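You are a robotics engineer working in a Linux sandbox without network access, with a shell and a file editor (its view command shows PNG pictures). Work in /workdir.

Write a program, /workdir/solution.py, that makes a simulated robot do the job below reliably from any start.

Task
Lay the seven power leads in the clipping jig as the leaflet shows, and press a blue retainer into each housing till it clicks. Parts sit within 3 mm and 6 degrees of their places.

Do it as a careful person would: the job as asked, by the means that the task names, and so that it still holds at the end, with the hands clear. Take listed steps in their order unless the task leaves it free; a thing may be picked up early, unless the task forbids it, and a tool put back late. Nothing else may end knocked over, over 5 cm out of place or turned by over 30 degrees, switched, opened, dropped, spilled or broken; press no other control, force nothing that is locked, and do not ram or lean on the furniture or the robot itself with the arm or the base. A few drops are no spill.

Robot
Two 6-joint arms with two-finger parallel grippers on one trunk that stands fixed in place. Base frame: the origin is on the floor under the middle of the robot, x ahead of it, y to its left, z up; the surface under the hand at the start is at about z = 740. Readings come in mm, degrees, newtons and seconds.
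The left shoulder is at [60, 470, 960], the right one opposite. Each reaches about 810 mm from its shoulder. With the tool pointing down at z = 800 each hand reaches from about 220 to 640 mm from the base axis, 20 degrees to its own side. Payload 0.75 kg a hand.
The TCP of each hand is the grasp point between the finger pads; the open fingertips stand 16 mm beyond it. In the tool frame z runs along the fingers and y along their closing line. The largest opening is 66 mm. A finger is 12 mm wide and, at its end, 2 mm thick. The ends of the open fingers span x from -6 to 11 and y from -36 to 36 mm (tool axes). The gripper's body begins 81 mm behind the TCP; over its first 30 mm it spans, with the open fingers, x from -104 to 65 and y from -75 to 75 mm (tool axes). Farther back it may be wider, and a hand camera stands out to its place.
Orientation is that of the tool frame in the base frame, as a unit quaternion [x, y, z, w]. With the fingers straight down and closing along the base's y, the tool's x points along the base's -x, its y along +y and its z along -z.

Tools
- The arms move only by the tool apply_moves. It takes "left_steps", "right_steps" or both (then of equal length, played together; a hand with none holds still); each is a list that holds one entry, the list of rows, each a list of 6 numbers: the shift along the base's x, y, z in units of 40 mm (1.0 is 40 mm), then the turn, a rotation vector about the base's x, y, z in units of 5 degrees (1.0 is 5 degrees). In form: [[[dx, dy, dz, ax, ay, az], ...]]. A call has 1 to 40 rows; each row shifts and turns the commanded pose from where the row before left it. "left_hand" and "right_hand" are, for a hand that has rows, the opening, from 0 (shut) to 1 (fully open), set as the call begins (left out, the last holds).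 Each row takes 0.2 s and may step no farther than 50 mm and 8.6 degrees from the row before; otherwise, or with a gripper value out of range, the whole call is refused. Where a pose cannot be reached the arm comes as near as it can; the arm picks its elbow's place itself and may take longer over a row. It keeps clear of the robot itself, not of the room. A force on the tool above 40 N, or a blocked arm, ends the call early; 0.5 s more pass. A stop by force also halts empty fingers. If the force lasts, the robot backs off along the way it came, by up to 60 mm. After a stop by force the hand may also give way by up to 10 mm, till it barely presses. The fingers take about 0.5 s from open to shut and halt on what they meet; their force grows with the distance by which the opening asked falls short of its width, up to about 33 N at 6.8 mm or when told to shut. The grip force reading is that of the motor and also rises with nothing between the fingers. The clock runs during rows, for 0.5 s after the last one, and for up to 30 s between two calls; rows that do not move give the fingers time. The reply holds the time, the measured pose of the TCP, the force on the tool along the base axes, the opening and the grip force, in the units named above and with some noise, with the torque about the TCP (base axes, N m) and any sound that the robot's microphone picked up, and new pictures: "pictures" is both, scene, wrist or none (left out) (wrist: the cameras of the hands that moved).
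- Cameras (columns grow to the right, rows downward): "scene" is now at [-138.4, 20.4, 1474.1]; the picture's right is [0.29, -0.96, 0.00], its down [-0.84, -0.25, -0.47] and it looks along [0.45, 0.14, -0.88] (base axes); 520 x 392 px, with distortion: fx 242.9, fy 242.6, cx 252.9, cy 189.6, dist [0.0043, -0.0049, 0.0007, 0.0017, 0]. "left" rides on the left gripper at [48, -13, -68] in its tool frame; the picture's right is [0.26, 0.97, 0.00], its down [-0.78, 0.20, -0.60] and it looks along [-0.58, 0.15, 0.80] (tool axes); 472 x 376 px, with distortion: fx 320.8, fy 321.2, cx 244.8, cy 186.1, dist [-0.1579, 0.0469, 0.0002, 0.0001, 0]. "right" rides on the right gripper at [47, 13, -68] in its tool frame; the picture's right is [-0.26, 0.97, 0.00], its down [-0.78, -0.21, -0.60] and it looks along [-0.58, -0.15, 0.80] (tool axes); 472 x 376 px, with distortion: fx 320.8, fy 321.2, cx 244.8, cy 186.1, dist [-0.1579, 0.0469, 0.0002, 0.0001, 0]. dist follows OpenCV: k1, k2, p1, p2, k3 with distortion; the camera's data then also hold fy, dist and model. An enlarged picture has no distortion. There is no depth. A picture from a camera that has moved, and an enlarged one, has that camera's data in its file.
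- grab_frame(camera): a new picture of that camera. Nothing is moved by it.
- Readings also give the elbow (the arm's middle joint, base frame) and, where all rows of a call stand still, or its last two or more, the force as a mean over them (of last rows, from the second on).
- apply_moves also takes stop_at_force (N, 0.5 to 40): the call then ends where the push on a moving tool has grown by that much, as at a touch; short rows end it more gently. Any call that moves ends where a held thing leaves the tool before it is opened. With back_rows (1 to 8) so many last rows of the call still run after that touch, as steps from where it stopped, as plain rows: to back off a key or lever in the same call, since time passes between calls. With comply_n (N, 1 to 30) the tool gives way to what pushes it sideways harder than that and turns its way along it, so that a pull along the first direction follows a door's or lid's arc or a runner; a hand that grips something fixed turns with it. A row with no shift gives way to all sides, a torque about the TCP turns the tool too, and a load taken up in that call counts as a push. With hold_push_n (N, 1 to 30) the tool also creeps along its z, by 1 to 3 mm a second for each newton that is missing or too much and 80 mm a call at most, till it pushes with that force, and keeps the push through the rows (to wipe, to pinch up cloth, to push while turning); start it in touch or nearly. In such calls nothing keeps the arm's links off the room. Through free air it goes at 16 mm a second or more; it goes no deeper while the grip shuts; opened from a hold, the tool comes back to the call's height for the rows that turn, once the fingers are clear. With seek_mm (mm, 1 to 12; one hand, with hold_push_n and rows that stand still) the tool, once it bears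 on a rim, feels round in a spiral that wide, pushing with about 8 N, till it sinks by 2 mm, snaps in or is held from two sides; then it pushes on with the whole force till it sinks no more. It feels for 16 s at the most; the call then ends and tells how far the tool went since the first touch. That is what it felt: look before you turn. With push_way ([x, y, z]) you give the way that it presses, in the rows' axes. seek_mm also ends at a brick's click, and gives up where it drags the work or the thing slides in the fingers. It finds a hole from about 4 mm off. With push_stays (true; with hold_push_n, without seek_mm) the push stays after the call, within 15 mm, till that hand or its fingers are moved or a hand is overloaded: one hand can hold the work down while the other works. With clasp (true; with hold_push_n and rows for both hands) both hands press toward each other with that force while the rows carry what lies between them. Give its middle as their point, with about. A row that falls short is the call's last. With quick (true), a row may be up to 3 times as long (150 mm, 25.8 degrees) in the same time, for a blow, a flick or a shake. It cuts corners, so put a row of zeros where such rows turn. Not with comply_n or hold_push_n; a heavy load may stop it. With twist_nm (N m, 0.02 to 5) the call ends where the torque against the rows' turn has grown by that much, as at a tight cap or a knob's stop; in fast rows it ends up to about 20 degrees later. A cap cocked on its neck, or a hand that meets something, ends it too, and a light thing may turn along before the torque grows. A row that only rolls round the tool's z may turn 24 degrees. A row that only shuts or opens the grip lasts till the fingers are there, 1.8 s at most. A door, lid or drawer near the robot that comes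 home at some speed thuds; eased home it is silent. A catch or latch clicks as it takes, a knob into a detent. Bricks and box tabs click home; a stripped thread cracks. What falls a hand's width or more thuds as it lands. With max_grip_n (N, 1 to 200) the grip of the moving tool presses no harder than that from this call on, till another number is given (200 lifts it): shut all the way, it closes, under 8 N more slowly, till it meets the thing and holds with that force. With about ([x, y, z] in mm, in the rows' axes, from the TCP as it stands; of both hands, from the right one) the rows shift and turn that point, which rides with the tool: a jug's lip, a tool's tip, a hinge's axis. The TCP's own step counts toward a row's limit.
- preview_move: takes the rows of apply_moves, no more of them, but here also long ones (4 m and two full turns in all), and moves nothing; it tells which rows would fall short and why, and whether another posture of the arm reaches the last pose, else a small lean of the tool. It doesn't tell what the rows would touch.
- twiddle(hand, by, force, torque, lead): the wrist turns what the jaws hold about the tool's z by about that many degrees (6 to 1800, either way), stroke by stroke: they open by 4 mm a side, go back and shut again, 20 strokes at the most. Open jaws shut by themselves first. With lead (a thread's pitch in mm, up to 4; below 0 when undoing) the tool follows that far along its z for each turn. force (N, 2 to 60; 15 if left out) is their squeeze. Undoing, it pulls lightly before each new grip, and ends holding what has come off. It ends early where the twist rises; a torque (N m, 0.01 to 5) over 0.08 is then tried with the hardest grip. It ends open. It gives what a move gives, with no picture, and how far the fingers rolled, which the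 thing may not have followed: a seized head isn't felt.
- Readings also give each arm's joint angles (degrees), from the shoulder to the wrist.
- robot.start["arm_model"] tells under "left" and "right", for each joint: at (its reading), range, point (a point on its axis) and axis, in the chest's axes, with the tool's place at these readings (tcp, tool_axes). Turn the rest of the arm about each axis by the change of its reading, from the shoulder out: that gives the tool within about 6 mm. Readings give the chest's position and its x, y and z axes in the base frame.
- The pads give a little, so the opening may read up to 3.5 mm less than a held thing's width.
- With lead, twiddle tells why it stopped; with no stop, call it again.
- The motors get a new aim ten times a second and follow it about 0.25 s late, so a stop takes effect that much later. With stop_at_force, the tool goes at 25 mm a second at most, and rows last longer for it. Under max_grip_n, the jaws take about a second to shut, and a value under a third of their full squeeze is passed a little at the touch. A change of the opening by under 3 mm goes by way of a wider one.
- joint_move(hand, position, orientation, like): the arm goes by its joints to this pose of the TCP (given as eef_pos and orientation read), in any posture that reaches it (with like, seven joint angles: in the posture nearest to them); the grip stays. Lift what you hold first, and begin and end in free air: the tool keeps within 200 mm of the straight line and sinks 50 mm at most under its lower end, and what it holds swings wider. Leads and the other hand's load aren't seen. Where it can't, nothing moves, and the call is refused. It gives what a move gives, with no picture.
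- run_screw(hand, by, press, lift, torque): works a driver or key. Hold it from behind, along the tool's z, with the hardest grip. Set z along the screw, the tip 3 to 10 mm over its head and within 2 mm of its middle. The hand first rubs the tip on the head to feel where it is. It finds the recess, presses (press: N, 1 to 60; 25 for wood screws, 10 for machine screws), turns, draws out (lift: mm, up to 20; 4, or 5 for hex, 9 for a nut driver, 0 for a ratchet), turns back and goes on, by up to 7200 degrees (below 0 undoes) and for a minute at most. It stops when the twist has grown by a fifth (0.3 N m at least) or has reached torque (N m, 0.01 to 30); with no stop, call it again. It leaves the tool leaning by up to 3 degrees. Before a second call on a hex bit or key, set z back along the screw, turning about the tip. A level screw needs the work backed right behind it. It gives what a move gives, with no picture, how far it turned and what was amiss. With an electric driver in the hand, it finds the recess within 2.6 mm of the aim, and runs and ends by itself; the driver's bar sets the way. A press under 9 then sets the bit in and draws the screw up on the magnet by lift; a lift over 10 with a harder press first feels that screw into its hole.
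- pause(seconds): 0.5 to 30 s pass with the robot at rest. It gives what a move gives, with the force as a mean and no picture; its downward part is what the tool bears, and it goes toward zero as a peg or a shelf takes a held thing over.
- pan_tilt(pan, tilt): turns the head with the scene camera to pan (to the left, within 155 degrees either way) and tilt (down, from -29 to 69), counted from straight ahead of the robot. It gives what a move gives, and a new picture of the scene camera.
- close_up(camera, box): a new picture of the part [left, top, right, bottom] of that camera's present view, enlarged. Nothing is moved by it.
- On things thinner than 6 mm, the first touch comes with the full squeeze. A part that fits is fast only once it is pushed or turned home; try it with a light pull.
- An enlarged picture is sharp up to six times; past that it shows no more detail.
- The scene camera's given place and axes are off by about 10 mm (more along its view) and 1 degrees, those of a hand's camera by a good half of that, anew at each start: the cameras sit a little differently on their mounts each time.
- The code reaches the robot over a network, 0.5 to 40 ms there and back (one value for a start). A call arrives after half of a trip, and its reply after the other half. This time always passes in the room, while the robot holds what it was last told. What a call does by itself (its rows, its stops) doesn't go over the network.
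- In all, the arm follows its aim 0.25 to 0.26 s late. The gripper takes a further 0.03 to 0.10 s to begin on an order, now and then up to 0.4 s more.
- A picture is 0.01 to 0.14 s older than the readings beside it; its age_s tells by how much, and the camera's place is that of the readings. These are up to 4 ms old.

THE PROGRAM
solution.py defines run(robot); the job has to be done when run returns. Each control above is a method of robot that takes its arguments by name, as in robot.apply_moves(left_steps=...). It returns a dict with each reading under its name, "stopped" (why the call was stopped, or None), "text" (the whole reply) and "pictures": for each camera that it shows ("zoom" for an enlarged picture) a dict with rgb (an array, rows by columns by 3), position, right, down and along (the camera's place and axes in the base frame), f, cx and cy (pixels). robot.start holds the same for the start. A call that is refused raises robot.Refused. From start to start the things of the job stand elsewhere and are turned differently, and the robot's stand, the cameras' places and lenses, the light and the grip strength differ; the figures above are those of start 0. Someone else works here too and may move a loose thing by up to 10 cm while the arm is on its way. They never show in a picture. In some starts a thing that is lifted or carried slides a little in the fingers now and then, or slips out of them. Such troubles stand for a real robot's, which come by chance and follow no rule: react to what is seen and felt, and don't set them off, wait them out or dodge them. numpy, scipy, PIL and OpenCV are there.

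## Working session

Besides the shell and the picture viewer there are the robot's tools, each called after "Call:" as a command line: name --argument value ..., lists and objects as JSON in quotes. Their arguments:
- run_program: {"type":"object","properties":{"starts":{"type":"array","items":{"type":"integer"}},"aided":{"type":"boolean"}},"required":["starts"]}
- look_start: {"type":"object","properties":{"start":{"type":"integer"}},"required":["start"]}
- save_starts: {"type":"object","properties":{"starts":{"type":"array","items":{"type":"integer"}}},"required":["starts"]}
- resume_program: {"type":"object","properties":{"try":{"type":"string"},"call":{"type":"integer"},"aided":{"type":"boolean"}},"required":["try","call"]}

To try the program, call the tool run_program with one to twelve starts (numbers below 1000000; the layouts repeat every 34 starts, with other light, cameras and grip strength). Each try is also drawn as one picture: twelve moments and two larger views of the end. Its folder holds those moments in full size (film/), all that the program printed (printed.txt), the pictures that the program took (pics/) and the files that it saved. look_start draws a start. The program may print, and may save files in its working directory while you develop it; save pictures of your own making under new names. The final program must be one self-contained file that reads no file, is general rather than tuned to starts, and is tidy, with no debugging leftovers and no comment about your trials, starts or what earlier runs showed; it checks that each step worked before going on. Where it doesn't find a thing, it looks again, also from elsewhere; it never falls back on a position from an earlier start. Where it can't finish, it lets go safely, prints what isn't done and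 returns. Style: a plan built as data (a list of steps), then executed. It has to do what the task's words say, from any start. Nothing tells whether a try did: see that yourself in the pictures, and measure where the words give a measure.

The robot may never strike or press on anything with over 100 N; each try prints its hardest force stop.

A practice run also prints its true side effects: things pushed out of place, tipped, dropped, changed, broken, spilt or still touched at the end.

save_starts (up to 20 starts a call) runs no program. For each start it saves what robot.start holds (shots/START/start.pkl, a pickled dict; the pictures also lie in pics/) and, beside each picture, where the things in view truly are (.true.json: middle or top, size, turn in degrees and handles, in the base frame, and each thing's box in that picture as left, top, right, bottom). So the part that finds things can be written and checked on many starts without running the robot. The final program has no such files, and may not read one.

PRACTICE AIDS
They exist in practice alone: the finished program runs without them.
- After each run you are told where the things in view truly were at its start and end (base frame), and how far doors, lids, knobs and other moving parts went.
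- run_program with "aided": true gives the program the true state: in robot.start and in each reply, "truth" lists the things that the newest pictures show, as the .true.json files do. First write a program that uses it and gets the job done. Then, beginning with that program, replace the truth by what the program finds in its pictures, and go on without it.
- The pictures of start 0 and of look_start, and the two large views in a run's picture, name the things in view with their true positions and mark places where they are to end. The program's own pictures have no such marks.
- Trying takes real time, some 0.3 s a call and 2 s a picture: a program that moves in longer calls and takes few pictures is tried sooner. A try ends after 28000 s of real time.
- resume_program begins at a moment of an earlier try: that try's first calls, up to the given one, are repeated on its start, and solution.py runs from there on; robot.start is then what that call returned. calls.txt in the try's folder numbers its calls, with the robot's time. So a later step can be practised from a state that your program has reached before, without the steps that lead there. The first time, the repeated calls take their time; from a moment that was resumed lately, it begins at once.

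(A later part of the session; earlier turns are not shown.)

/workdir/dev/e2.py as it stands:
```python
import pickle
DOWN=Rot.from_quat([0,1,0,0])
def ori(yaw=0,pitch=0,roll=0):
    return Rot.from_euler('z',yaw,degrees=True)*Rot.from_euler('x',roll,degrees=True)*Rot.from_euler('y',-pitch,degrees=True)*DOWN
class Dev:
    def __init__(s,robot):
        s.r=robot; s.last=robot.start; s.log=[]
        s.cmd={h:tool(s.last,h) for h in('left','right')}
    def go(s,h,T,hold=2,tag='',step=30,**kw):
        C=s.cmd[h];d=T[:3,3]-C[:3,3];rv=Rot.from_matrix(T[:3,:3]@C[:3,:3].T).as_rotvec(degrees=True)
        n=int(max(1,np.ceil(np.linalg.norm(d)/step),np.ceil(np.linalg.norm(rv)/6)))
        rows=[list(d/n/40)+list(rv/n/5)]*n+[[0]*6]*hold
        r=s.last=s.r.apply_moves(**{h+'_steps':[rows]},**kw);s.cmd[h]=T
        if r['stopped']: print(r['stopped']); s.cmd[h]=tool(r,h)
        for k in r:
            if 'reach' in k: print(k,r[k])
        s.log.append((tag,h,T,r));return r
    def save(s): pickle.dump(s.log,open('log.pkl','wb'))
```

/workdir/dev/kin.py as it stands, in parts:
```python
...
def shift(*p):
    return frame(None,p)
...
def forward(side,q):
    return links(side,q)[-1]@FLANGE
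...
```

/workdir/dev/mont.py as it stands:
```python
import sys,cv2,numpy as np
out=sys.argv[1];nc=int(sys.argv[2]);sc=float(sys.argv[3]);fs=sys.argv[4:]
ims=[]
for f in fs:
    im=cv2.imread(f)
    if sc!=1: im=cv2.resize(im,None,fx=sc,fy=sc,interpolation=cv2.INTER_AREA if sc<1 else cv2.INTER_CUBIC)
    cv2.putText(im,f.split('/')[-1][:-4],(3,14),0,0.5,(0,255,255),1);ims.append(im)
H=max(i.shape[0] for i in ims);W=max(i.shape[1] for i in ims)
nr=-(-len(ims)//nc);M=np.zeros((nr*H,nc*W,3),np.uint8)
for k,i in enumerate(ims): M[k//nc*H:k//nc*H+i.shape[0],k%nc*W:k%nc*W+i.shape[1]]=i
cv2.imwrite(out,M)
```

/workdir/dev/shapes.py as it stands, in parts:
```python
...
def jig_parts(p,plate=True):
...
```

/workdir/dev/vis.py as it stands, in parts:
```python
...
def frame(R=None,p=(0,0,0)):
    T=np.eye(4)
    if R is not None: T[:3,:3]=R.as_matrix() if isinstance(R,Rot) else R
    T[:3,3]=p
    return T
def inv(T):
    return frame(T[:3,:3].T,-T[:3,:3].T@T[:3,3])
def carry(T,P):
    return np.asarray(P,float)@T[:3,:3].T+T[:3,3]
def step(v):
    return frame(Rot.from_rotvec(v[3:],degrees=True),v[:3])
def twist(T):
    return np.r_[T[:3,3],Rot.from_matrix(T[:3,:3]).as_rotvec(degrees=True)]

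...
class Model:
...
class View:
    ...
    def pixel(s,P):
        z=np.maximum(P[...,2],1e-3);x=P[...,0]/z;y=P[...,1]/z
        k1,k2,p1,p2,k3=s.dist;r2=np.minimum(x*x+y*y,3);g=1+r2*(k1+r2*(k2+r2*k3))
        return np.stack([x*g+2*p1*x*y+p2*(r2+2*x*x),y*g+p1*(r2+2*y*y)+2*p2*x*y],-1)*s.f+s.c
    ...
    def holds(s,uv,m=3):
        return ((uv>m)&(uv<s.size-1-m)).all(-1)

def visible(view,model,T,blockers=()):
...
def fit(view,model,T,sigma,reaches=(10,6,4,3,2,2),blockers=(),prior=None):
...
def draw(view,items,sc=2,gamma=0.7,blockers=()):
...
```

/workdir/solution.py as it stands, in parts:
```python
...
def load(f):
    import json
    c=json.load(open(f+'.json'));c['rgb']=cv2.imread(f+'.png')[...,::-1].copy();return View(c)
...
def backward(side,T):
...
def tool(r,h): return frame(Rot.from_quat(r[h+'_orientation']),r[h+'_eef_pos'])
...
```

```bash
cd /workdir; R=$(ls -d runs/*|tail -1); python3 - $R <<'EOF'
import sys
exec(open('solution.py').read())
np.set_printoptions(suppress=True,precision=2,linewidth=190)
L=pickle.load(open(sys.argv[1]+'/log.pkl','rb'))
B=L[2][2]
for tag,h,T,r in L:
    if tag[:1]=='s':
        M=tool(r,h)
        print(tag,T[:3,3]-B[:3,3],M[:3,3]-B[:3,3],'dq',backward(h,M)-backward(h,T),'q',backward(h,M)-backward(h,B),r['left_force'])
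EOF
```

```text
s0 [0. 0. 0.] [-3.7  4.   0.5] dq [ 0.06 -0.95  1.79  0.72 -0.83 -0.68] q [ 0.06 -0.95  1.79  0.72 -0.83 -0.68] [-1.7, 1.6, 2.7]
s0 [0. 0. 0.] [-3.6  3.9  0.5] dq [ 0.07 -0.93  1.76  0.68 -0.83 -0.54] q [ 0.07 -0.93  1.76  0.68 -0.83 -0.54] [-2.2, 2.4, 2.3]
s0 [0. 0. 0.] [-3.6  3.9  0.3] dq [ 0.07 -0.91  1.76  0.7  -0.86 -0.55] q [ 0.07 -0.91  1.76  0.7  -0.86 -0.55] [-1.5, 1.9, 2.3]
s0 [0. 0. 0.] [-3.7  3.8  0.2] dq [ 0.05 -0.91  1.77  0.71 -0.87 -0.58] q [ 0.05 -0.91  1.77  0.71 -0.87 -0.58] [-2.9, 1.3, 2.6]
s1 [1.5 0.  0. ] [-2.6  3.1  0.2] dq [-0.02 -0.97  1.94  0.79 -1.12 -0.64] q [ 0.08 -0.77  1.54  0.65 -0.97 -0.4 ] [-6.1, 4.9, 1.5]
s1 [3. 0. 0.] [-1.9  2.5 -0.6] dq [-0.14 -0.88  1.91  0.84 -0.97 -0.78] q [ 0.06 -0.46  1.1   0.57 -0.67 -0.3 ] [-6.2, 4.1, 1.9]
s1 [4.5 0.  0. ] [-0.6  2.  -0.9] dq [-0.16 -0.88  1.97  0.73 -1.13 -0.63] q [ 0.14 -0.25  0.75  0.33 -0.68  0.09] [-8.6, 5.5, 1.6]
s1 [6. 0. 0.] [ 1.   2.1 -0.5] dq [-0.14 -0.92  1.96  0.69 -1.1  -0.57] q [ 0.25 -0.08  0.34  0.15 -0.49  0.39] [-7.3, 4.4, 0.8]
s1 [7.5 0.  0. ] [ 2.2  1.9 -1.3] dq [-0.18 -0.86  2.03  0.76 -1.2  -0.69] q [ 0.31  0.19 -0.01  0.09 -0.44  0.51] [-7.9, 5.7, 1.5]
s1 [9. 0. 0.] [ 4.2  2.2 -1.5] dq [-0.11 -0.81  1.97  0.72 -1.22 -0.6 ] q [ 0.47  0.46 -0.49 -0.08 -0.3   0.83] [-7.3, 4.7, 2.1]
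s1 [7.5 0.  0. ] [ 4.2  2.3 -1.5] dq [-0.01 -0.6   1.57  0.59 -1.07 -0.36] q [ 0.48  0.45 -0.47 -0.08 -0.31  0.84] [-2.4, 1.3, 1.6]
s1 [6. 0. 0.] [ 4.2  2.3 -1.6] dq [ 0.09 -0.38  1.16  0.46 -0.93 -0.13] q [ 0.48  0.46 -0.47 -0.07 -0.32  0.83] [-0.6, -0.3, 1.7]
s1 [4.5 0.  0. ] [ 2.7  3.6 -3.6] dq [ 0.21 -0.17  1.13  0.4  -0.86 -0.21] q [ 0.5   0.46 -0.09 -0.   -0.41  0.51] [5.1, -2.8, -0.2]
s1 [3. 0. 0.] [ 1.5  4.4 -5.4] dq [ 0.29  0.07  1.03  0.38 -0.84 -0.13] q [ 0.49  0.48  0.22  0.11 -0.54  0.35] [3.1, -2.2, -1.4]
s1 [1.5 0.  0. ] [-0.6  3.8 -6.9] dq [ 0.18  0.27  0.94  0.47 -0.75 -0.3 ] q [ 0.28  0.48  0.53  0.33 -0.6  -0.06] [5.1, -4.5, -1.1]
s1 [0. 0. 0.] [-2.2  4.2 -8.1] dq [ 0.19  0.49  0.71  0.42 -0.43 -0.21] q [ 0.19  0.49  0.71  0.42 -0.43 -0.21] [5.6, -4.4, -2.4]
s1 [-1.5  0.   0. ] [ -3.9   4.9 -10.2] dq [ 0.26  0.66  0.83  0.39 -0.65 -0.19] q [ 0.16  0.46  1.23  0.53 -0.79 -0.43] [7.2, -4.5, -3.0]
s1 [-3.  0.  0.] [ -5.4   5.8 -11.9] dq [ 0.35  0.84  0.84  0.37 -0.69 -0.  ] q [ 0.15  0.42  1.64  0.64 -0.99 -0.49] [8.7, -5.4, -3.9]
s1 [-4.5  0.   0. ] [ -8.1   6.3 -13.7] dq [ 0.29  0.97  0.93  0.46 -0.56 -0.13] q [-0.01  0.35  2.13  0.87 -1.   -0.86] [9.7, -5.5, -4.4]
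s1 [-6.  0.  0.] [ -9.8   6.3 -13.8] dq [ 0.28  0.96  0.98  0.48 -0.6  -0.18] q [-0.12  0.14  2.57  1.03 -1.18 -1.15] [8.6, -5.7, -4.1]
s1 [-7.5  0.   0. ] [-11.1   6.1 -14.3] dq [ 0.26  1.07  0.88  0.52 -0.58 -0.34] q [-0.24  0.05  2.86  1.2  -1.3  -1.56] [9.1, -6.2, -4.0]
s1 [-9.  0.  0.] [-12.2   5.7 -13.4] dq [ 0.27  1.    0.86  0.5  -0.65 -0.32] q [-0.34 -0.22  3.23  1.32 -1.51 -1.79] [9.4, -5.6, -4.7]
s1 [-7.5  0.   0. ] [-12.2   5.7 -13.2] dq [ 0.16  0.77  1.25  0.62 -0.77 -0.55] q [-0.34 -0.25  3.23  1.31 -1.49 -1.77] [1.6, -1.0, -4.3]
s1 [-6.  0.  0.] [-12.    5.4 -12.7] dq [ 0.04  0.53  1.65  0.85 -0.98 -0.66] q [-0.36 -0.29  3.24  1.4  -1.56 -1.63] [-1.1, 1.6, -3.3]
s1 [-4.5  0.   0. ] [ -9.9   3.8 -10. ] dq [-0.02  0.33  1.45  0.58 -0.87 -0.34] q [-0.32 -0.29  2.64  0.99 -1.31 -1.07] [-1.6, 2.2, -2.2]
s1 [-3.  0.  0.] [-7.7  3.2 -7.9] dq [-0.03  0.14  1.41  0.61 -0.91 -0.22] q [-0.23 -0.28  2.21  0.88 -1.2  -0.71] [-3.9, 2.5, -1.0]
s1 [-1.5  0.   0. ] [-5.6  1.8 -4.9] dq [-0.11 -0.12  1.29  0.56 -0.85 -0.33] q [-0.21 -0.32  1.69  0.7  -1.   -0.57] [-5.1, 4.0, 0.1]
s1 [0. 0. 0.] [-5.2  1.9 -4.5] dq [-0.17 -0.32  1.6   0.63 -0.93 -0.46] q [-0.17 -0.32  1.6   0.63 -0.93 -0.46] [-5.4, 3.1, -0.1]
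s2 [0.  1.5 0. ] [-4.1  3.4 -4.1] dq [-0.09 -0.21  1.28  0.47 -0.75 -0.21] q [ 0.05 -0.35  1.56  0.47 -0.92 -0.12] [-4.0, 3.5, -0.7]
s2 [0. 3. 0.] [-3.7  4.3 -4. ] dq [-0.2  -0.1   1.09  0.79 -0.62 -0.63] q [ 0.09 -0.38  1.64  0.79 -0.96 -0.43] [3.7, -2.9, 0.0]
s2 [0.  4.5 0. ] [-3.1  5.4 -4.1] dq [-0.2   0.03  0.86  0.75 -0.53 -0.57] q [ 0.24 -0.39  1.69  0.75 -1.04 -0.27] [4.3, -2.8, -0.1]
s2 [0. 6. 0.] [-3.   7.3 -5.6] dq [-0.12  0.21  0.81  0.61 -0.59 -0.43] q [ 0.46 -0.36  1.91  0.61 -1.27 -0.03] [4.8, -3.3, -1.3]
s2 [0.  7.5 0. ] [-3.2  9.3 -7.1] dq [-0.1   0.37  0.81  0.67 -0.58 -0.46] q [ 0.62 -0.34  2.18  0.67 -1.43  0.04] [6.6, -3.9, -0.9]
s2 [0. 9. 0.] [-4.9 10.2 -9. ] dq [-0.26  0.49  0.94  0.68 -0.55 -0.53] q [ 0.61 -0.35  2.57  0.67 -1.56  0.07] [7.3, -4.6, -2.4]
s2 [0.  7.5 0. ] [-4.9 10.3 -9. ] dq [-0.1   0.35  1.22  0.67 -0.73 -0.42] q [ 0.62 -0.36  2.58  0.67 -1.57  0.08] [5.4, -4.1, -3.2]
s2 [0. 6. 0.] [-4.9 10.3 -8.8] dq [ 0.05  0.18  1.49  0.66 -0.87 -0.3 ] q [ 0.62 -0.38  2.58  0.66 -1.55  0.09] [-1.3, 1.4, -2.0]
s2 [0.  4.5 0. ] [-4.5  9.6 -8.1] dq [ 0.17  0.07  1.56  0.51 -0.91 -0.31] q [ 0.6  -0.36  2.38  0.51 -1.42 -0.01] [-3.7, 2.8, -1.6]
s2 [0. 3. 0.] [-4.   8.9 -6.8] dq [ 0.26 -0.12  1.65  0.56 -0.93 -0.25] q [ 0.55 -0.4   2.2   0.56 -1.27 -0.05] [-2.7, 3.2, -0.7]
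s2 [0.  1.5 0. ] [-3.   6.4 -4.5] dq [ 0.2  -0.29  1.57  0.77 -1.02 -0.32] q [ 0.34 -0.43  1.85  0.77 -1.19 -0.22] [-5.5, 4.1, 0.5]
s2 [0. 0. 0.] [-2.5  5.7 -3.9] dq [ 0.3  -0.35  1.56  0.7  -0.96 -0.28] q [ 0.3  -0.35  1.56  0.7  -0.96 -0.28] [-5.0, 4.1, 0.7]
s2 [ 0.  -1.5  0. ] [-1.3  3.4 -1.3] dq [ 0.33 -0.53  1.39  0.56 -0.97 -0.1 ] q [ 0.18 -0.39  1.11  0.56 -0.8  -0.2 ] [-5.8, 5.0, 1.1]
s2 [ 0. -3.  0.] [-1.2  1.9 -0.6] dq [ 0.33 -0.6   1.36  0.51 -0.88 -0.03] q [ 0.04 -0.31  0.8   0.5  -0.54 -0.22] [-7.2, 5.0, 2.2]
s2 [ 0.  -4.5  0. ] [-1.2  0.1 -0.7] dq [ 0.3  -0.56  1.31  0.51 -0.86 -0.06] q [-0.13 -0.13  0.47  0.51 -0.34 -0.34] [-5.7, 4.1, 2.1]
s2 [ 0. -6.  0.] [-1.1 -1.1 -1.2] dq [ 0.3  -0.49  1.29  0.65 -0.81 -0.15] q [-0.27  0.09  0.16  0.64 -0.12 -0.53] [-6.7, 5.4, 1.2]
s2 [ 0.  -7.5  0. ] [-1.5 -3.2 -0.9] dq [ 0.25 -0.56  1.35  0.55 -0.88 -0.15] q [-0.46  0.17 -0.06  0.54 -0.02 -0.61] [-6.7, 4.6, 1.4]
s2 [ 0. -9.  0.] [-1.1 -4.4 -0.3] dq [ 0.27 -0.57  1.24  0.57 -0.71  0.03] q [-0.58  0.3  -0.46  0.55  0.33 -0.53] [-8.0, 5.0, 1.7]
s2 [ 0.  -7.5  0. ] [-1.1 -4.5 -0.4] dq [ 0.12 -0.4   0.94  0.57 -0.53 -0.07] q [-0.59  0.32 -0.48  0.55  0.33 -0.54] [-2.9, 3.2, 1.2]
s2 [ 0. -6.  0.] [-1.  -4.6 -0.4] dq [-0.02 -0.23  0.6   0.55 -0.34 -0.15] q [-0.59  0.35 -0.52  0.54  0.35 -0.53] [-0.5, -0.2, 1.7]
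s2 [ 0.  -4.5  0. ] [-1.5 -4.3 -1.9] dq [-0.13 -0.06  0.61  0.58 -0.55 -0.34] q [-0.56  0.37 -0.23  0.57 -0.03 -0.62] [3.0, -2.5, 1.1]
s2 [ 0. -3.  0.] [-1.2 -3.4 -2.1] dq [-0.21  0.09  0.35  0.67 -0.34 -0.43] q [-0.49  0.38 -0.21  0.67 -0.   -0.62] [2.7, -2.4, 0.0]
s2 [ 0.  -1.5  0. ] [-3.  -1.9 -4.9] dq [-0.27  0.2   0.7   0.63 -0.62 -0.46] q [-0.41  0.35  0.42  0.62 -0.45 -0.55] [4.0, -3.3, 0.0]
s2 [0. 0. 0.] [-2.2  0.3 -5.3] dq [-0.2   0.33  0.54  0.72 -0.51 -0.54] q [-0.2   0.33  0.54  0.72 -0.51 -0.54] [4.3, -2.6, -0.4]
s3 [0.  0.  1.5] [-2.5  0.6 -5.7] dq [-0.14  0.42  0.8   0.73 -0.96 -0.49] q [-0.14  0.26  0.77  0.64 -0.78 -0.38] [6.1, -4.3, -1.3]
s3 [0. 0. 3.] [-2.9  1.1 -5.9] dq [-0.11  0.6   0.75  0.58 -0.84 -0.35] q [-0.11  0.29  0.68  0.4  -0.49 -0.12] [1.4, -1.1, -2.8]
s3 [0.  0.  4.5] [-2.6  1.7 -6. ] dq [-0.03  0.76  0.81  0.65 -1.07 -0.38] q [-0.03  0.28  0.71  0.38 -0.54 -0.04] [4.9, -4.3, -2.8]
s3 [0. 0. 6.] [-2.9  2.  -6. ] dq [-0.03  0.91  0.82  0.69 -1.06 -0.44] q [-0.03  0.28  0.68  0.34 -0.35  0.02] [6.8, -4.3, -3.7]
s3 [0.  0.  7.5] [-3.9  3.  -6.3] dq [-0.03  1.01  0.95  0.72 -0.94 -0.46] q [-0.03  0.23  0.78  0.28 -0.06  0.11] [7.6, -5.0, -5.4]
s3 [0. 0. 9.] [-4.2  3.2 -5.5] dq [-0.05  1.09  0.9   0.75 -0.8  -0.6 ] q [-0.05  0.16  0.69  0.22  0.26  0.08] [6.1, -5.2, -5.2]
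s3 [0.  0.  7.5] [-4.2  3.2 -5.3] dq [-0.05  0.92  0.86  0.65 -0.6  -0.47] q [-0.05  0.14  0.69  0.21  0.29  0.1 ] [6.1, -3.0, -3.3]
s3 [0. 0. 6.] [-4.2  3.2 -5.2] dq [-0.01  0.72  0.89  0.45 -0.54 -0.26] q [-0.01  0.09  0.76  0.09  0.17  0.2 ] [4.4, -2.7, -2.2]
s3 [0.  0.  4.5] [-3.9  2.6 -5.1] dq [-0.04  0.57  0.86  0.43 -0.53 -0.25] q [-0.04  0.1   0.76  0.16 -0.    0.09] [5.5, -4.3, -2.6]
s3 [0. 0. 3.] [-3.5  2.  -4.8] dq [-0.02  0.39  0.84  0.23 -0.6  -0.08] q [-0.02  0.07  0.78  0.06 -0.25  0.14] [7.0, -4.1, -2.1]
s3 [0.  0.  1.5] [-3.2  1.9 -4.8] dq [-0.06  0.22  0.91  0.48 -0.63 -0.28] q [-0.06  0.06  0.87  0.39 -0.46 -0.17] [4.9, -3.2, -0.6]
s3 [0. 0. 0.] [-3.2  1.9 -5.1] dq [-0.03  0.02  1.06  0.45 -0.78 -0.14] q [-0.03  0.02  1.06  0.45 -0.78 -0.14] [5.4, -3.9, -0.3]
s3 [ 0.   0.  -1.5] [-2.3  2.  -4.9] dq [-0.   -0.08  0.91  0.51 -0.63 -0.22] q [-0.    0.08  0.94  0.6  -0.8  -0.33] [3.0, -1.7, 0.8]
s3 [ 0.  0. -3.] [-2.2  1.9 -4.9] dq [-0.   -0.22  0.84  0.41 -0.43 -0.09] q [-0.    0.1   0.9   0.59 -0.78 -0.32] [0.9, -1.4, 1.0]
s3 [ 0.   0.  -4.5] [-1.8  1.5 -4.9] dq [-0.   -0.35  0.8   0.35 -0.43 -0.02] q [-0.    0.13  0.89  0.62 -0.95 -0.37] [-0.1, -0.4, 1.8]
s3 [ 0.  0. -6.] [-1.3  1.2 -5.1] dq [ 0.03 -0.53  0.93  0.36 -0.71 -0.04] q [ 0.03  0.11  1.04  0.72 -1.4  -0.5 ] [1.5, -1.6, 1.6]
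s3 [ 0.   0.  -7.5] [-1.5  1.5 -5.7] dq [ 0.05 -0.68  1.02  0.33 -0.66  0.01] q [ 0.05  0.12  1.15  0.78 -1.52 -0.57] [-1.3, -0.2, 2.5]
s3 [ 0.  0. -9.] [-1.3  1.4 -7.1] dq [ 0.03 -0.68  1.04  0.49 -0.74 -0.14] q [ 0.03  0.28  1.2   1.04 -1.78 -0.84] [-0.4, -0.7, 3.2]
s3 [ 0.   0.  -7.5] [-1.4  1.5 -7.3] dq [ 0.05 -0.49  1.02  0.42 -0.83 -0.1 ] q [ 0.05  0.31  1.15  0.87 -1.7  -0.68] [-1.4, 0.6, 1.8]
s3 [ 0.  0. -6.] [-1.5  1.5 -7.4] dq [ 0.05 -0.33  1.07  0.53 -1.02 -0.24] q [ 0.05  0.31  1.18  0.89 -1.72 -0.71] [-1.4, 0.5, 0.7]
s3 [ 0.   0.  -4.5] [-2.1  2.  -7.9] dq [ 0.02 -0.1   1.    0.59 -0.83 -0.42] q [ 0.02  0.38  1.09  0.86 -1.35 -0.77] [-3.5, 3.1, -0.3]
s3 [ 0.  0. -3.] [-2.5  2.4 -8.1] dq [-0.01  0.02  1.14  0.85 -0.98 -0.69] q [-0.01  0.34  1.2   1.03 -1.33 -0.92] [-1.6, 0.8, -1.1]
s3 [ 0.   0.  -1.5] [-2.9  2.7 -8.2] dq [-0.01  0.17  1.18  0.89 -1.01 -0.63] q [-0.01  0.33  1.21  0.98 -1.19 -0.74] [0.9, 0.0, 0.0]
s3 [0. 0. 0.] [-3.4  3.  -8.3] dq [-0.03  0.32  1.21  0.92 -1.   -0.68] q [-0.03  0.32  1.21  0.92 -1.   -0.68] [2.6, -1.7, -2.3]
```

```bash
cd /workdir; cat >> dev/vis.py <<'EOF'

def edge_maps(view,spread):
    g=cv2.GaussianBlur(view.soft,(0,0),0.6+spread/8)
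    gx,gy=cv2.Sobel(g,cv2.CV_32F,1,0)/8,cv2.Sobel(g,cv2.CV_32F,0,1)/8
    level=cv2.GaussianBlur(g.mean(2),(0,0),6)+30
    xx,xy,yy=(gx*gx).sum(2),(gx*gy).sum(2),(gy*gy).sum(2)
    size=np.sqrt(xx+yy)/level;size=size/(size+0.03)
    ang=0.5*np.arctan2(2*xy,xx-yy)
    maps=[]
    for a in np.arange(12)*np.pi/12:
        m=(size*np.cos(ang-a)**8).astype(np.float32)
        m=cv2.GaussianBlur(cv2.dilate(m,cv2.getStructuringElement(cv2.MORPH_ELLIPSE,(int(spread)|1,)*2)),(0,0),spread/2)
        maps.append(m)
    return np.array(maps)

def search(view,model,T,sigma,blockers=(),spreads=(9,5,3,2),count=3000,about=(0,0,0),seed=0):
    rng=np.random.default_rng(seed)
    k=visible(view,model,T,blockers)
    if len(k)<6: return T,0
    k=k[np.linspace(0,len(k)-1,min(len(k),140)).astype(int)]
    M=(model.A[k]+model.B[k])/2-about
    d=view.pixel(carry(T,model.B[k]))-view.pixel(carry(T,model.A[k]))
    way=np.round(np.arctan2(d[:,0],-d[:,1])/np.pi*12).astype(int)%12
    C=T@frame(None,about);sigma=np.asarray(sigma,float)
    X=rng.normal(size=(count*2,6))*sigma;X[0]=0
    for spread in spreads:
        maps=edge_maps(view,spread)
        for _ in range(3):
            R=C[:3,:3]@Rot.from_rotvec(X[:,3:],degrees=True).as_matrix()
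            P=(M@R.transpose(0,2,1)+carry(C,X[:,:3])[:,None]).astype(np.float32)
            uv=np.rint(view.pixel(P)).astype(int)
            ok=view.holds(uv,0);uv*=ok[...,None]
            score=np.where(ok,maps[way,uv[...,1],uv[...,0]],maps.mean()).mean(1)-0.002*((X/sigma)**2).sum(1)
            top=np.argsort(-score)[:count//50];best,value=X[top[0]],score[top[0]]
            E=X[top];a,b,c=rng.integers(len(E),size=(3,count))
            X=np.vstack([E,E[a]+rng.uniform(0,0.8,(count,1))*(E[b]-E[c])+rng.normal(size=(count,6))*sigma*0.01*spread])
    return C@step(best)@frame(None,-np.asarray(about,float)),value
EOF
cat >> dev/shapes.py <<'EOF'
JIG={'a': 11.35, 'at': 13.15, 'o': 16.0, 'h': 7.33, 'hc': 4.83, 'L': 37.0, 'hx': 37.0, 'hxt': 38.6, 'hxo': 41.0, 'hh': 4.3, 'hhc': 2.22, 'hi': 8.6, 'ho': 16.0, 'bh': 14.5, 'pitch': 40.0, 'bt': 7.3, 'bw': 136.9, 'pw': 140.5, 'pf': 169.5, 'pb': 8.1, 'ph': 5.7}
HOU={'w': 11.0, 'h': 16.6, 'l1': 14.0, 'nw': 10.0, 'nh': 16.6, 'nz': 0, 'L': 36.0, 'cw': 8.5, 'c0': 5.7, 'c1': 14.9, 'lw': 4.75, 'l0': 6.5, 'le': 11.6, 'lh': 20.3, 'aw': 3.3, 'ae': 31.7, 'ah': 18.7}
RET=dict(w=10,h=3.9,l=9,L=12,ph=4,po=8,pi=4.6,pm=1.55,tip=1.3,tc=1.0)
def finger_parts(w):
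    return [np.array([(x,s*(w/2-0.26+y),z) for x,y,z in
      [(4.84,0,16),(-4.84,0,16),(4.84,1.46,16),(-4.84,1.46,16),(-30.6,7,-56),(-30.6,33,-56),(19.4,33,-56),(30.6,7,-56)]]) for s in(-1,1)]
class Fingers(Model):
    def __init__(s,w):
        Model.__init__(s,finger_parts(w),piece=30)
        A,B=[],[]
        for g in(-1,1):
            q=lambda x,y,z:np.array([x,g*(w/2-0.26+y),z])
            for a,b,n,t0,t1 in((q(4.84,0,16),q(-4.84,0,16),4,.1,.9),(q(-4.84,0,16),q(-17.7,3.53,-20),9,.05,1),(q(4.84,1.46,16),q(12.12,17.21,-20),7,.05,.75)):
                P=a+np.linspace(t0,t1,n+1)[:,None]*(b-a);A+=list(P[:-1]);B+=list(P[1:])
        s.A,s.B=np.array(A),np.array(B)
EOF
cat > /tmp/a.py <<'EOF'
import sys;sys.path.insert(0,'dev')
from shapes import *
exec(open('dev/kin.py').read())
import pickle,time
np.set_printoptions(suppress=True,precision=2,linewidth=190)
L=pickle.load(open('runs/007_start0/log.pkl','rb'))
F=Fingers(65.9);F.hides0=F.hides
r=L[1][3];v=View(r['pictures']['left'])
class NoHide(Fingers):
    def hides(s,P,eye,grow=0): return np.zeros(len(P),bool)
G=NoHide(65.9)
T0=inv(v.T)@tool(r,'left')@shift(2.5,0,0)
T,sc=search(v,G,T0,[6,6,6,.3,.3,.3],about=(0,0,-68),spreads=(15,9,5,2))
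T,g,n,I=fit(v,G,T,[10,10,10,.6,.6,.6],prior=T0,reaches=(4,3,2,2));print(twist(inv(T0)@T),sc,g)
TC=T
J=Model(jig_parts(JIG),4,mute=(29,))
out=[];ims=[]
E=step(np.array([608,146,750,-3.5,-1.3,5.5]))
for tag,h,C,r in L:
    if tag!='r': continue
    t=time.time()
    v=View(r['pictures'][h]);bl=[(F,TC,1.0)]
    T0=TC@inv(tool(r,h))@E
    T,sc=search(v,J,T0,[5,5,5,1,1,1],bl,about=(-20,r['left_eef_pos'][1]-146,0))
    T,g,n,I=fit(v,J,T,[5,5,5,2,2,2],(3,2,2,1.5),bl)
    W=tool(r,h)@inv(TC)@T
    print(twist(W),round(sc,2),round(g,2),n,np.sqrt(np.diag(I['cov'])),round(time.time()-t,1))
    out.append((C,r,inv(T)@TC,g));ims.append(draw(v,[(J,T)],1,blockers=bl))
pickle.dump(out,open('/tmp/out.pkl','wb'))
cv2.imwrite('/tmp/m.png',np.vstack([np.hstack(ims[i:i+4]) for i in(0,4)]))
EOF
python3 /tmp/a.py
```

```text
[10.06  1.48 -6.4   0.28 -0.1   0.01] 0.8184465451993698 1.0
[617.53 151.86 756.62  -3.8   -0.79   5.24] 0.72 0.86 376 [0.46 0.1  0.39 0.23 0.33 0.24] 1.2
[613.47 145.88 756.6   -4.75  -0.68   4.15] 0.71 0.92 346 [0.23 0.05 0.18 0.11 0.26 0.14] 1.1
[617.74 150.48 754.82  -3.29  -1.56   4.81] 0.7 0.89 224 [0.7  0.18 0.8  0.36 0.46 0.31] 1.1
[614.94 150.87 756.01  -4.02  -0.56   5.14] 0.72 0.93 494 [0.21 0.07 0.15 0.13 0.24 0.17] 1.2
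[612.96 142.11 752.1   -4.23  -1.35   3.89] 0.7 0.88 426 [0.2  0.05 0.21 0.12 0.41 0.13] 1.1
[610.57 147.76 751.16  -4.05  -0.55   4.67] 0.71 0.91 416 [0.11 0.05 0.13 0.12 0.22 0.12] 1.2
[606.38 148.3  748.84  -4.72   0.01   3.85] 0.72 0.94 468 [0.33 0.1  0.2  0.11 0.18 0.16] 1.1
[605.95 141.85 745.03  -4.1   -0.56   3.9 ] 0.71 0.9 607 [0.09 0.05 0.11 0.07 0.26 0.08] 1.2
[613.63 150.89 759.26  -4.92   0.19   4.61] 0.72 0.91 434 [0.29 0.09 0.14 0.11 0.19 0.18] 1.1
[606.52 142.96 745.81  -3.84  -0.43   4.08] 0.71 0.91 400 [0.12 0.06 0.14 0.12 0.28 0.11] 1.1
[607.26 146.05 747.58  -3.75  -0.24   4.71] 0.73 0.87 429 [0.16 0.06 0.16 0.15 0.28 0.14] 1.1
[607.08 147.46 752.24  -4.93   0.83   4.13] 0.73 0.91 623 [0.19 0.06 0.13 0.09 0.19 0.13] 1.2
[606.41 143.76 751.57  -5.13   0.27   3.58] 0.75 0.92 550 [0.14 0.05 0.11 0.07 0.28 0.1 ] 1.2
[609.1  144.75 748.45  -4.13  -0.9    3.74] 0.71 0.91 579 [0.14 0.05 0.16 0.09 0.25 0.09] 1.1
[603.55 139.97 741.76  -4.72  -0.23   3.13] 0.61 0.87 322 [0.18 0.06 0.19 0.15 0.58 0.17] 1.1
[613.78 145.47 756.63  -3.59  -0.73   5.28] 0.77 0.97 33 [3.14 1.17 2.73 1.2  1.61 1.16] 0.8
[605.49 144.72 749.49  -5.19   0.69   3.63] 0.73 0.93 389 [0.12 0.05 0.1  0.09 0.23 0.13] 1.1
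[604.38 144.2  745.77  -4.85   0.15   3.38] 0.66 0.92 465 [0.33 0.16 0.28 0.12 0.26 0.16] 1.1
[612.71 152.46 756.26  -4.59   0.06   4.9 ] 0.72 0.92 534 [0.2  0.08 0.1  0.08 0.19 0.15] 1.1
[613.24 150.55 754.36  -4.15  -0.82   4.47] 0.69 0.92 249 [0.69 0.16 0.58 0.26 0.34 0.3 ] 1.1
[605.13 143.83 744.12  -4.34  -0.16   3.75] 0.72 0.94 530 [0.15 0.08 0.12 0.09 0.2  0.12] 1.1
[611.47 150.04 751.6   -3.7   -0.71   4.89] 0.7 0.91 455 [0.3  0.11 0.28 0.14 0.25 0.15] 1.2
[613.72 148.44 755.79  -4.35  -0.76   4.48] 0.73 0.9 392 [0.24 0.07 0.24 0.14 0.27 0.15] 1.1
[615.41 148.33 755.41  -4.04  -1.22   4.51] 0.68 0.93 302 [0.27 0.08 0.35 0.19 0.3  0.15] 1.1
[606.19 144.15 749.75  -4.99   0.21   3.81] 0.75 0.9 456 [0.12 0.04 0.1  0.07 0.28 0.1 ] 1.2
[606.25 143.67 748.51  -4.05   0.05   4.82] 0.75 0.92 569 [0.15 0.05 0.18 0.12 0.26 0.1 ] 1.1
```

View /tmp/m.png

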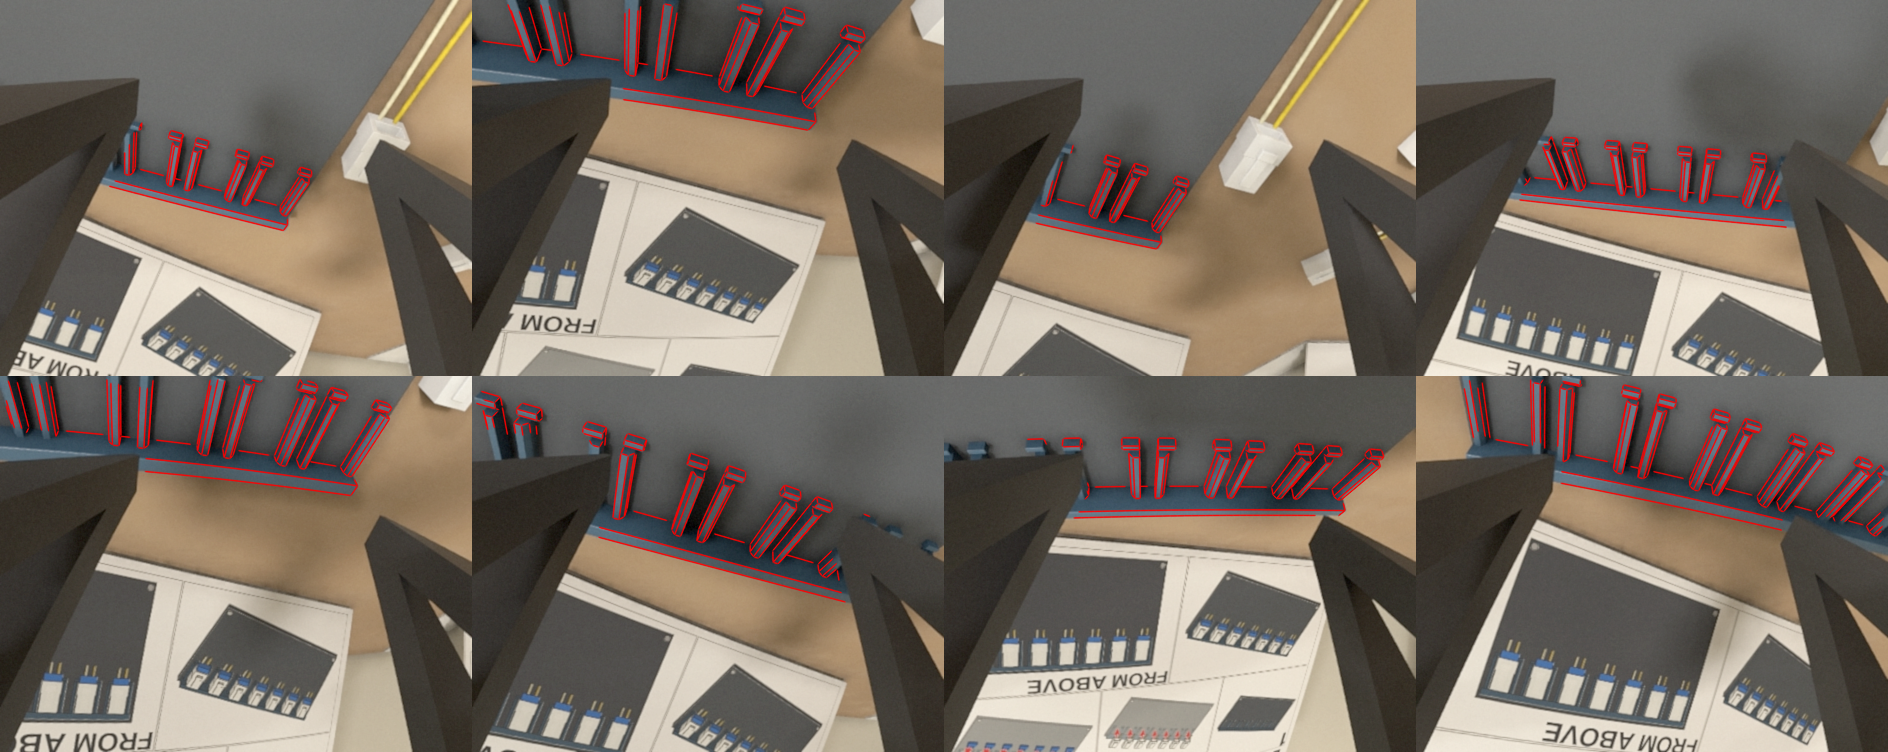

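```bash
cd /workdir; cat > /tmp/b.py <<'EOF'
import sys;sys.path.insert(0,'dev')
from shapes import *
exec(open('dev/kin.py').read())
import pickle
from scipy.optimize import least_squares
np.set_printoptions(suppress=True,precision=2,linewidth=190)
O=[o for i,o in enumerate(pickle.load(open('/tmp/out.pkl','rb'))) if i!=15]
Q=[backward('left',tool(o[1],'left')) for o in O];QC=[backward('left',o[0]) for o in O]
def run(name,f,n,pr,show=False):
    def res(x):
        Jg=frame(Rot.from_euler('z',x[3],degrees=True),np.r_[607,146,746]+x[:3])
        return np.concatenate([twist(inv(f(q,qc,x[4:]))@Jg@o[2])*[1,1,1,2,2,2] for q,qc,o in zip(Q,QC,O)]+[x[:4]/[10,10,1,1],x[4:]/pr])
    s=least_squares(res,np.zeros(4+n));r=res(s.x)[:6*len(O)].reshape(-1,6)/[1,1,1,2,2,2]
    print(name,s.x,'\n   rms',r.std(0))
    if show:
        for a,q,qc in zip(r,Q,QC): print(a,q,q-qc)
F=lambda q:forward('left',q)
run('tool',lambda q,qc,x:F(q)@step(x),6,10)
run('joint',lambda q,qc,x:F(q+x),6,10)
run('joint+tool',lambda q,qc,x:F(q+x[:6])@step(x[6:]),12,10)
run('joint+tool+fric',lambda q,qc,x:F(q+x[:6]+x[12:]*(q-qc))@step(x[6:12]),18,10,True)
def wr(q,x):
    T=F(q);T=T.copy();T[:3,:3]=Rot.from_rotvec(x[3:6],degrees=True).as_matrix()@T[:3,:3];T[:3,3]+=x[:3];return T
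run('world',lambda q,qc,x:wr(q,x)@step(x[6:]),12,10)
EOF
python3 /tmp/b.py
```

```text
tool [-0.72  1.14 -1.64  0.62  2.86  0.3   3.48 -2.46  0.38  5.08] 
   rms [1.62 1.27 1.26 0.45 0.8  0.51]
joint [-5.85  2.31  0.12  0.12 -0.93  0.19  0.2   2.27  2.03  3.07] 
   rms [0.29 0.9  0.67 0.12 0.12 0.12]
joint+tool [-6.42  2.55  0.31  0.13 -0.82  0.19 -0.1   2.73  1.84  1.47  4.3   0.02  0.25 -0.04  0.67  1.47] 
   rms [0.22 0.19 0.29 0.1  0.13 0.07]
joint+tool+fric [-6.14  2.49  0.21  0.12 -0.8   0.27 -0.17  2.73  1.88  1.49  4.16 -0.08  0.11 -0.    0.63  1.49 -0.02  0.01 -0.02 -0.05 -0.02 -0.02] 
   rms [0.22 0.19 0.27 0.1  0.14 0.07]
[-0.17  0.02 -0.06 -0.07 -0.13  0.05] [-30.74  27.45  96.88   5.37  40.92 -42.1 ] [-0.12  0.77  0.71  0.73 -0.44 -0.63]
[ 0.49  0.05  0.19 -0.03 -0.    0.  ] [-31.93  37.33  88.87  34.58  34.17 -62.41] [ 0.22 -1.16  1.6   0.38 -0.21  0.08]
[-0.07  0.01 -0.44 -0.12  0.16  0.05] [-30.55  37.08  81.06   8.66  61.69 -52.06] [-0.21  0.39  1.03  0.68 -0.42 -0.39]
[-0.04  0.38  0.45 -0.11 -0.06 -0.13] [-32.27  30.25  95.62   2.04  34.28 -25.25] [ 0.13  0.8   0.66  0.55 -0.21 -0.47]
[-0.41 -0.19  0.1  -0.03  0.24  0.06] [-34.    45.86  64.21  20.04  62.08 -46.32] [ 0.21 -0.66  1.41  0.04 -0.55  0.38]
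[-0.1   0.07 -0.06  0.07 -0.11  0.03] [-35.52  43.66  74.43  13.46  46.78 -53.69] [-0.03  1.06  1.46  1.22 -0.98 -0.9 ]
[-0.07 -0.09 -0.21  0.16  0.12 -0.  ] [-42.73  37.41  92.09  49.98  38.15 -76.56] [ 0.17  0.88  1.19  1.25 -0.4  -1.19]
[-0.02  0.14 -0.14  0.08  0.23  0.09] [-40.82  55.96  44.11  12.44  67.28 -49.24] [-0.45 -1.42  2.84  1.   -1.24 -0.89]
[ 0.34 -0.29  0.61  0.05 -0.15  0.11] [-30.27  28.   111.15  46.69  12.39 -51.3 ] [ 0.34  0.46  1.21  1.19 -0.66 -0.92]
[ 0.33  0.34  0.02  0.13  0.03 -0.04] [-38.77  60.11  39.82   5.09  70.9  -31.76] [ 0.05 -1.22  2.97  0.34 -1.73 -0.01]
[ 0.08 -0.07 -0.24  0.11 -0.1   0.02] [-37.7   49.09  59.89   1.61  59.19 -34.01] [-0.18  1.01  1.56  0.41 -0.84 -0.09]
[ 0.06 -0.04  0.17  0.06 -0.19 -0.02] [-37.74  26.26 107.15  48.    16.47 -65.86] [-0.1   0.86  0.51  1.32 -0.24 -1.03]
[-0.21  0.11  0.29 -0.14  0.16 -0.07] [-39.29  29.62  98.49  50.14  28.65 -76.17] [ 0.27 -0.65  1.28  0.82 -0.57 -0.56]
[-0.13 -0.02 -0.33 -0.15  0.07  0.01] [-40.69  44.49  66.34  23.84  64.88 -71.27] [-0.25 -0.53  1.43  1.14 -0.57 -0.46]
[-0.31  0.15 -0.34  0.1   0.31 -0.13] [-45.29  54.8   49.97  27.01  56.37 -51.22] [-0.01 -0.24  1.11  0.5  -0.4  -0.22]
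[ 0.26 -0.31 -0.16 -0.03 -0.09  0.  ] [-38.66  38.81  89.9   50.66  23.71 -61.11] [ 0.1  -0.42  2.03  3.08 -0.82 -3.06]
[-0.28 -0.09 -0.32 -0.12 -0.   -0.02] [-44.73  38.85  81.69  44.8   45.6  -88.74] [-0.04 -0.46  1.36  0.87 -0.25 -0.25]
[ 0.28 -0.25  0.47  0.06 -0.22  0.03] [-34.45  29.11 107.11  26.83  16.68 -34.63] [-0.1   0.61  0.48  0.45  0.02 -0.3 ]
[ 0.11  0.19 -0.06  0.06 -0.09  0.08] [-37.19  32.91  94.58  31.26  46.79 -68.9 ] [-0.11 -0.94  1.45  0.89 -0.15 -0.49]
[ 0.16 -0.27 -0.32  0.06 -0.11 -0.11] [-43.64  50.7   58.75  20.47  59.74 -42.79] [ 0.01 -1.09  2.53  0.44 -1.3  -0.14]
[-0.06  0.31 -0.07  0.01 -0.    0.07] [-36.28  38.53  80.03  10.23  51.28 -61.79] [-0.54  1.    0.69  1.01  0.08 -0.94]
[ 0.09 -0.18  0.18 -0.04 -0.05  0.03] [-34.21  32.56  92.25  26.31  40.84 -67.75] [-0.48  0.98 -0.18  0.41  0.91 -0.12]
[ 0.07 -0.1   0.07 -0.18 -0.03  0.08] [-31.92  38.37  81.95  19.9   51.8  -65.78] [-0.14 -0.78  1.35  0.66 -0.14 -0.35]
[-0.12  0.03  0.02 -0.04  0.07 -0.14] [-38.74  38.26  85.47  35.01  26.84 -64.11] [ 0.1   0.55  1.19  1.41 -0.31 -1.53]
[-0.25  0.12  0.19  0.1  -0.06 -0.04] [-36.45  44.88  65.34  -3.7   50.85 -11.17] [-0.05 -1.28  2.53 -0.34 -1.44  0.16]
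world [-0.31  0.14 -0.04  0.35  0.31 -0.15  3.94  2.67 -0.25 -1.95  3.58 -0.52  5.65 -0.78  0.64  2.55] 
   rms [1.46 1.25 1.36 0.28 0.4  0.38]
```

```bash
cd /workdir/dev
cat > e1.py <<'EOF'
def run(robot):
    d=Dev(robot)
    for h,s in(('left',1),('right',-1)):
        T=frame(ori(),(330,480*s,930))
        r=d.last=robot.joint_move(hand=h,position=T[:3,3].tolist(),orientation=ori().as_quat().tolist());d.cmd[h]=T
        d.log.append(('jm',h,T,r))
    r=robot.pan_tilt(pan=3,tilt=50);d.log.append(('scene',0,0,r));v=View(r['pictures']['scene'])
    for y in(330,70,-190):
        u=v.pixel(carry(inv(v.T),(480,y,745)))
        d.log.append(('zoom',0,0,robot.close_up(camera='scene',box=[int(u[0]-65),int(u[1]-49),int(u[0]+65),int(u[1]+49)])))
    rng=np.random.default_rng(0)
    for h,s in(('left',1),('right',-1)):
        d.log.append(('f',h,0,robot.grab_frame(camera=h)))
        for i in range(14):
            while 1:
                T=frame(ori(rng.uniform(-25,25),rng.uniform(10,40)),(rng.uniform(330,600),s*rng.uniform(60,350),rng.uniform(830,860)))
                if backward(h,T)[2]>30: break
            d.go(h,T,tag='r')
        d.go(h,frame(ori(),(330,480*s,930)))
    d.save()
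EOF
cat vis.py kin.py e2.py e1.py > ../solution.py
```

```text
(no output)
```

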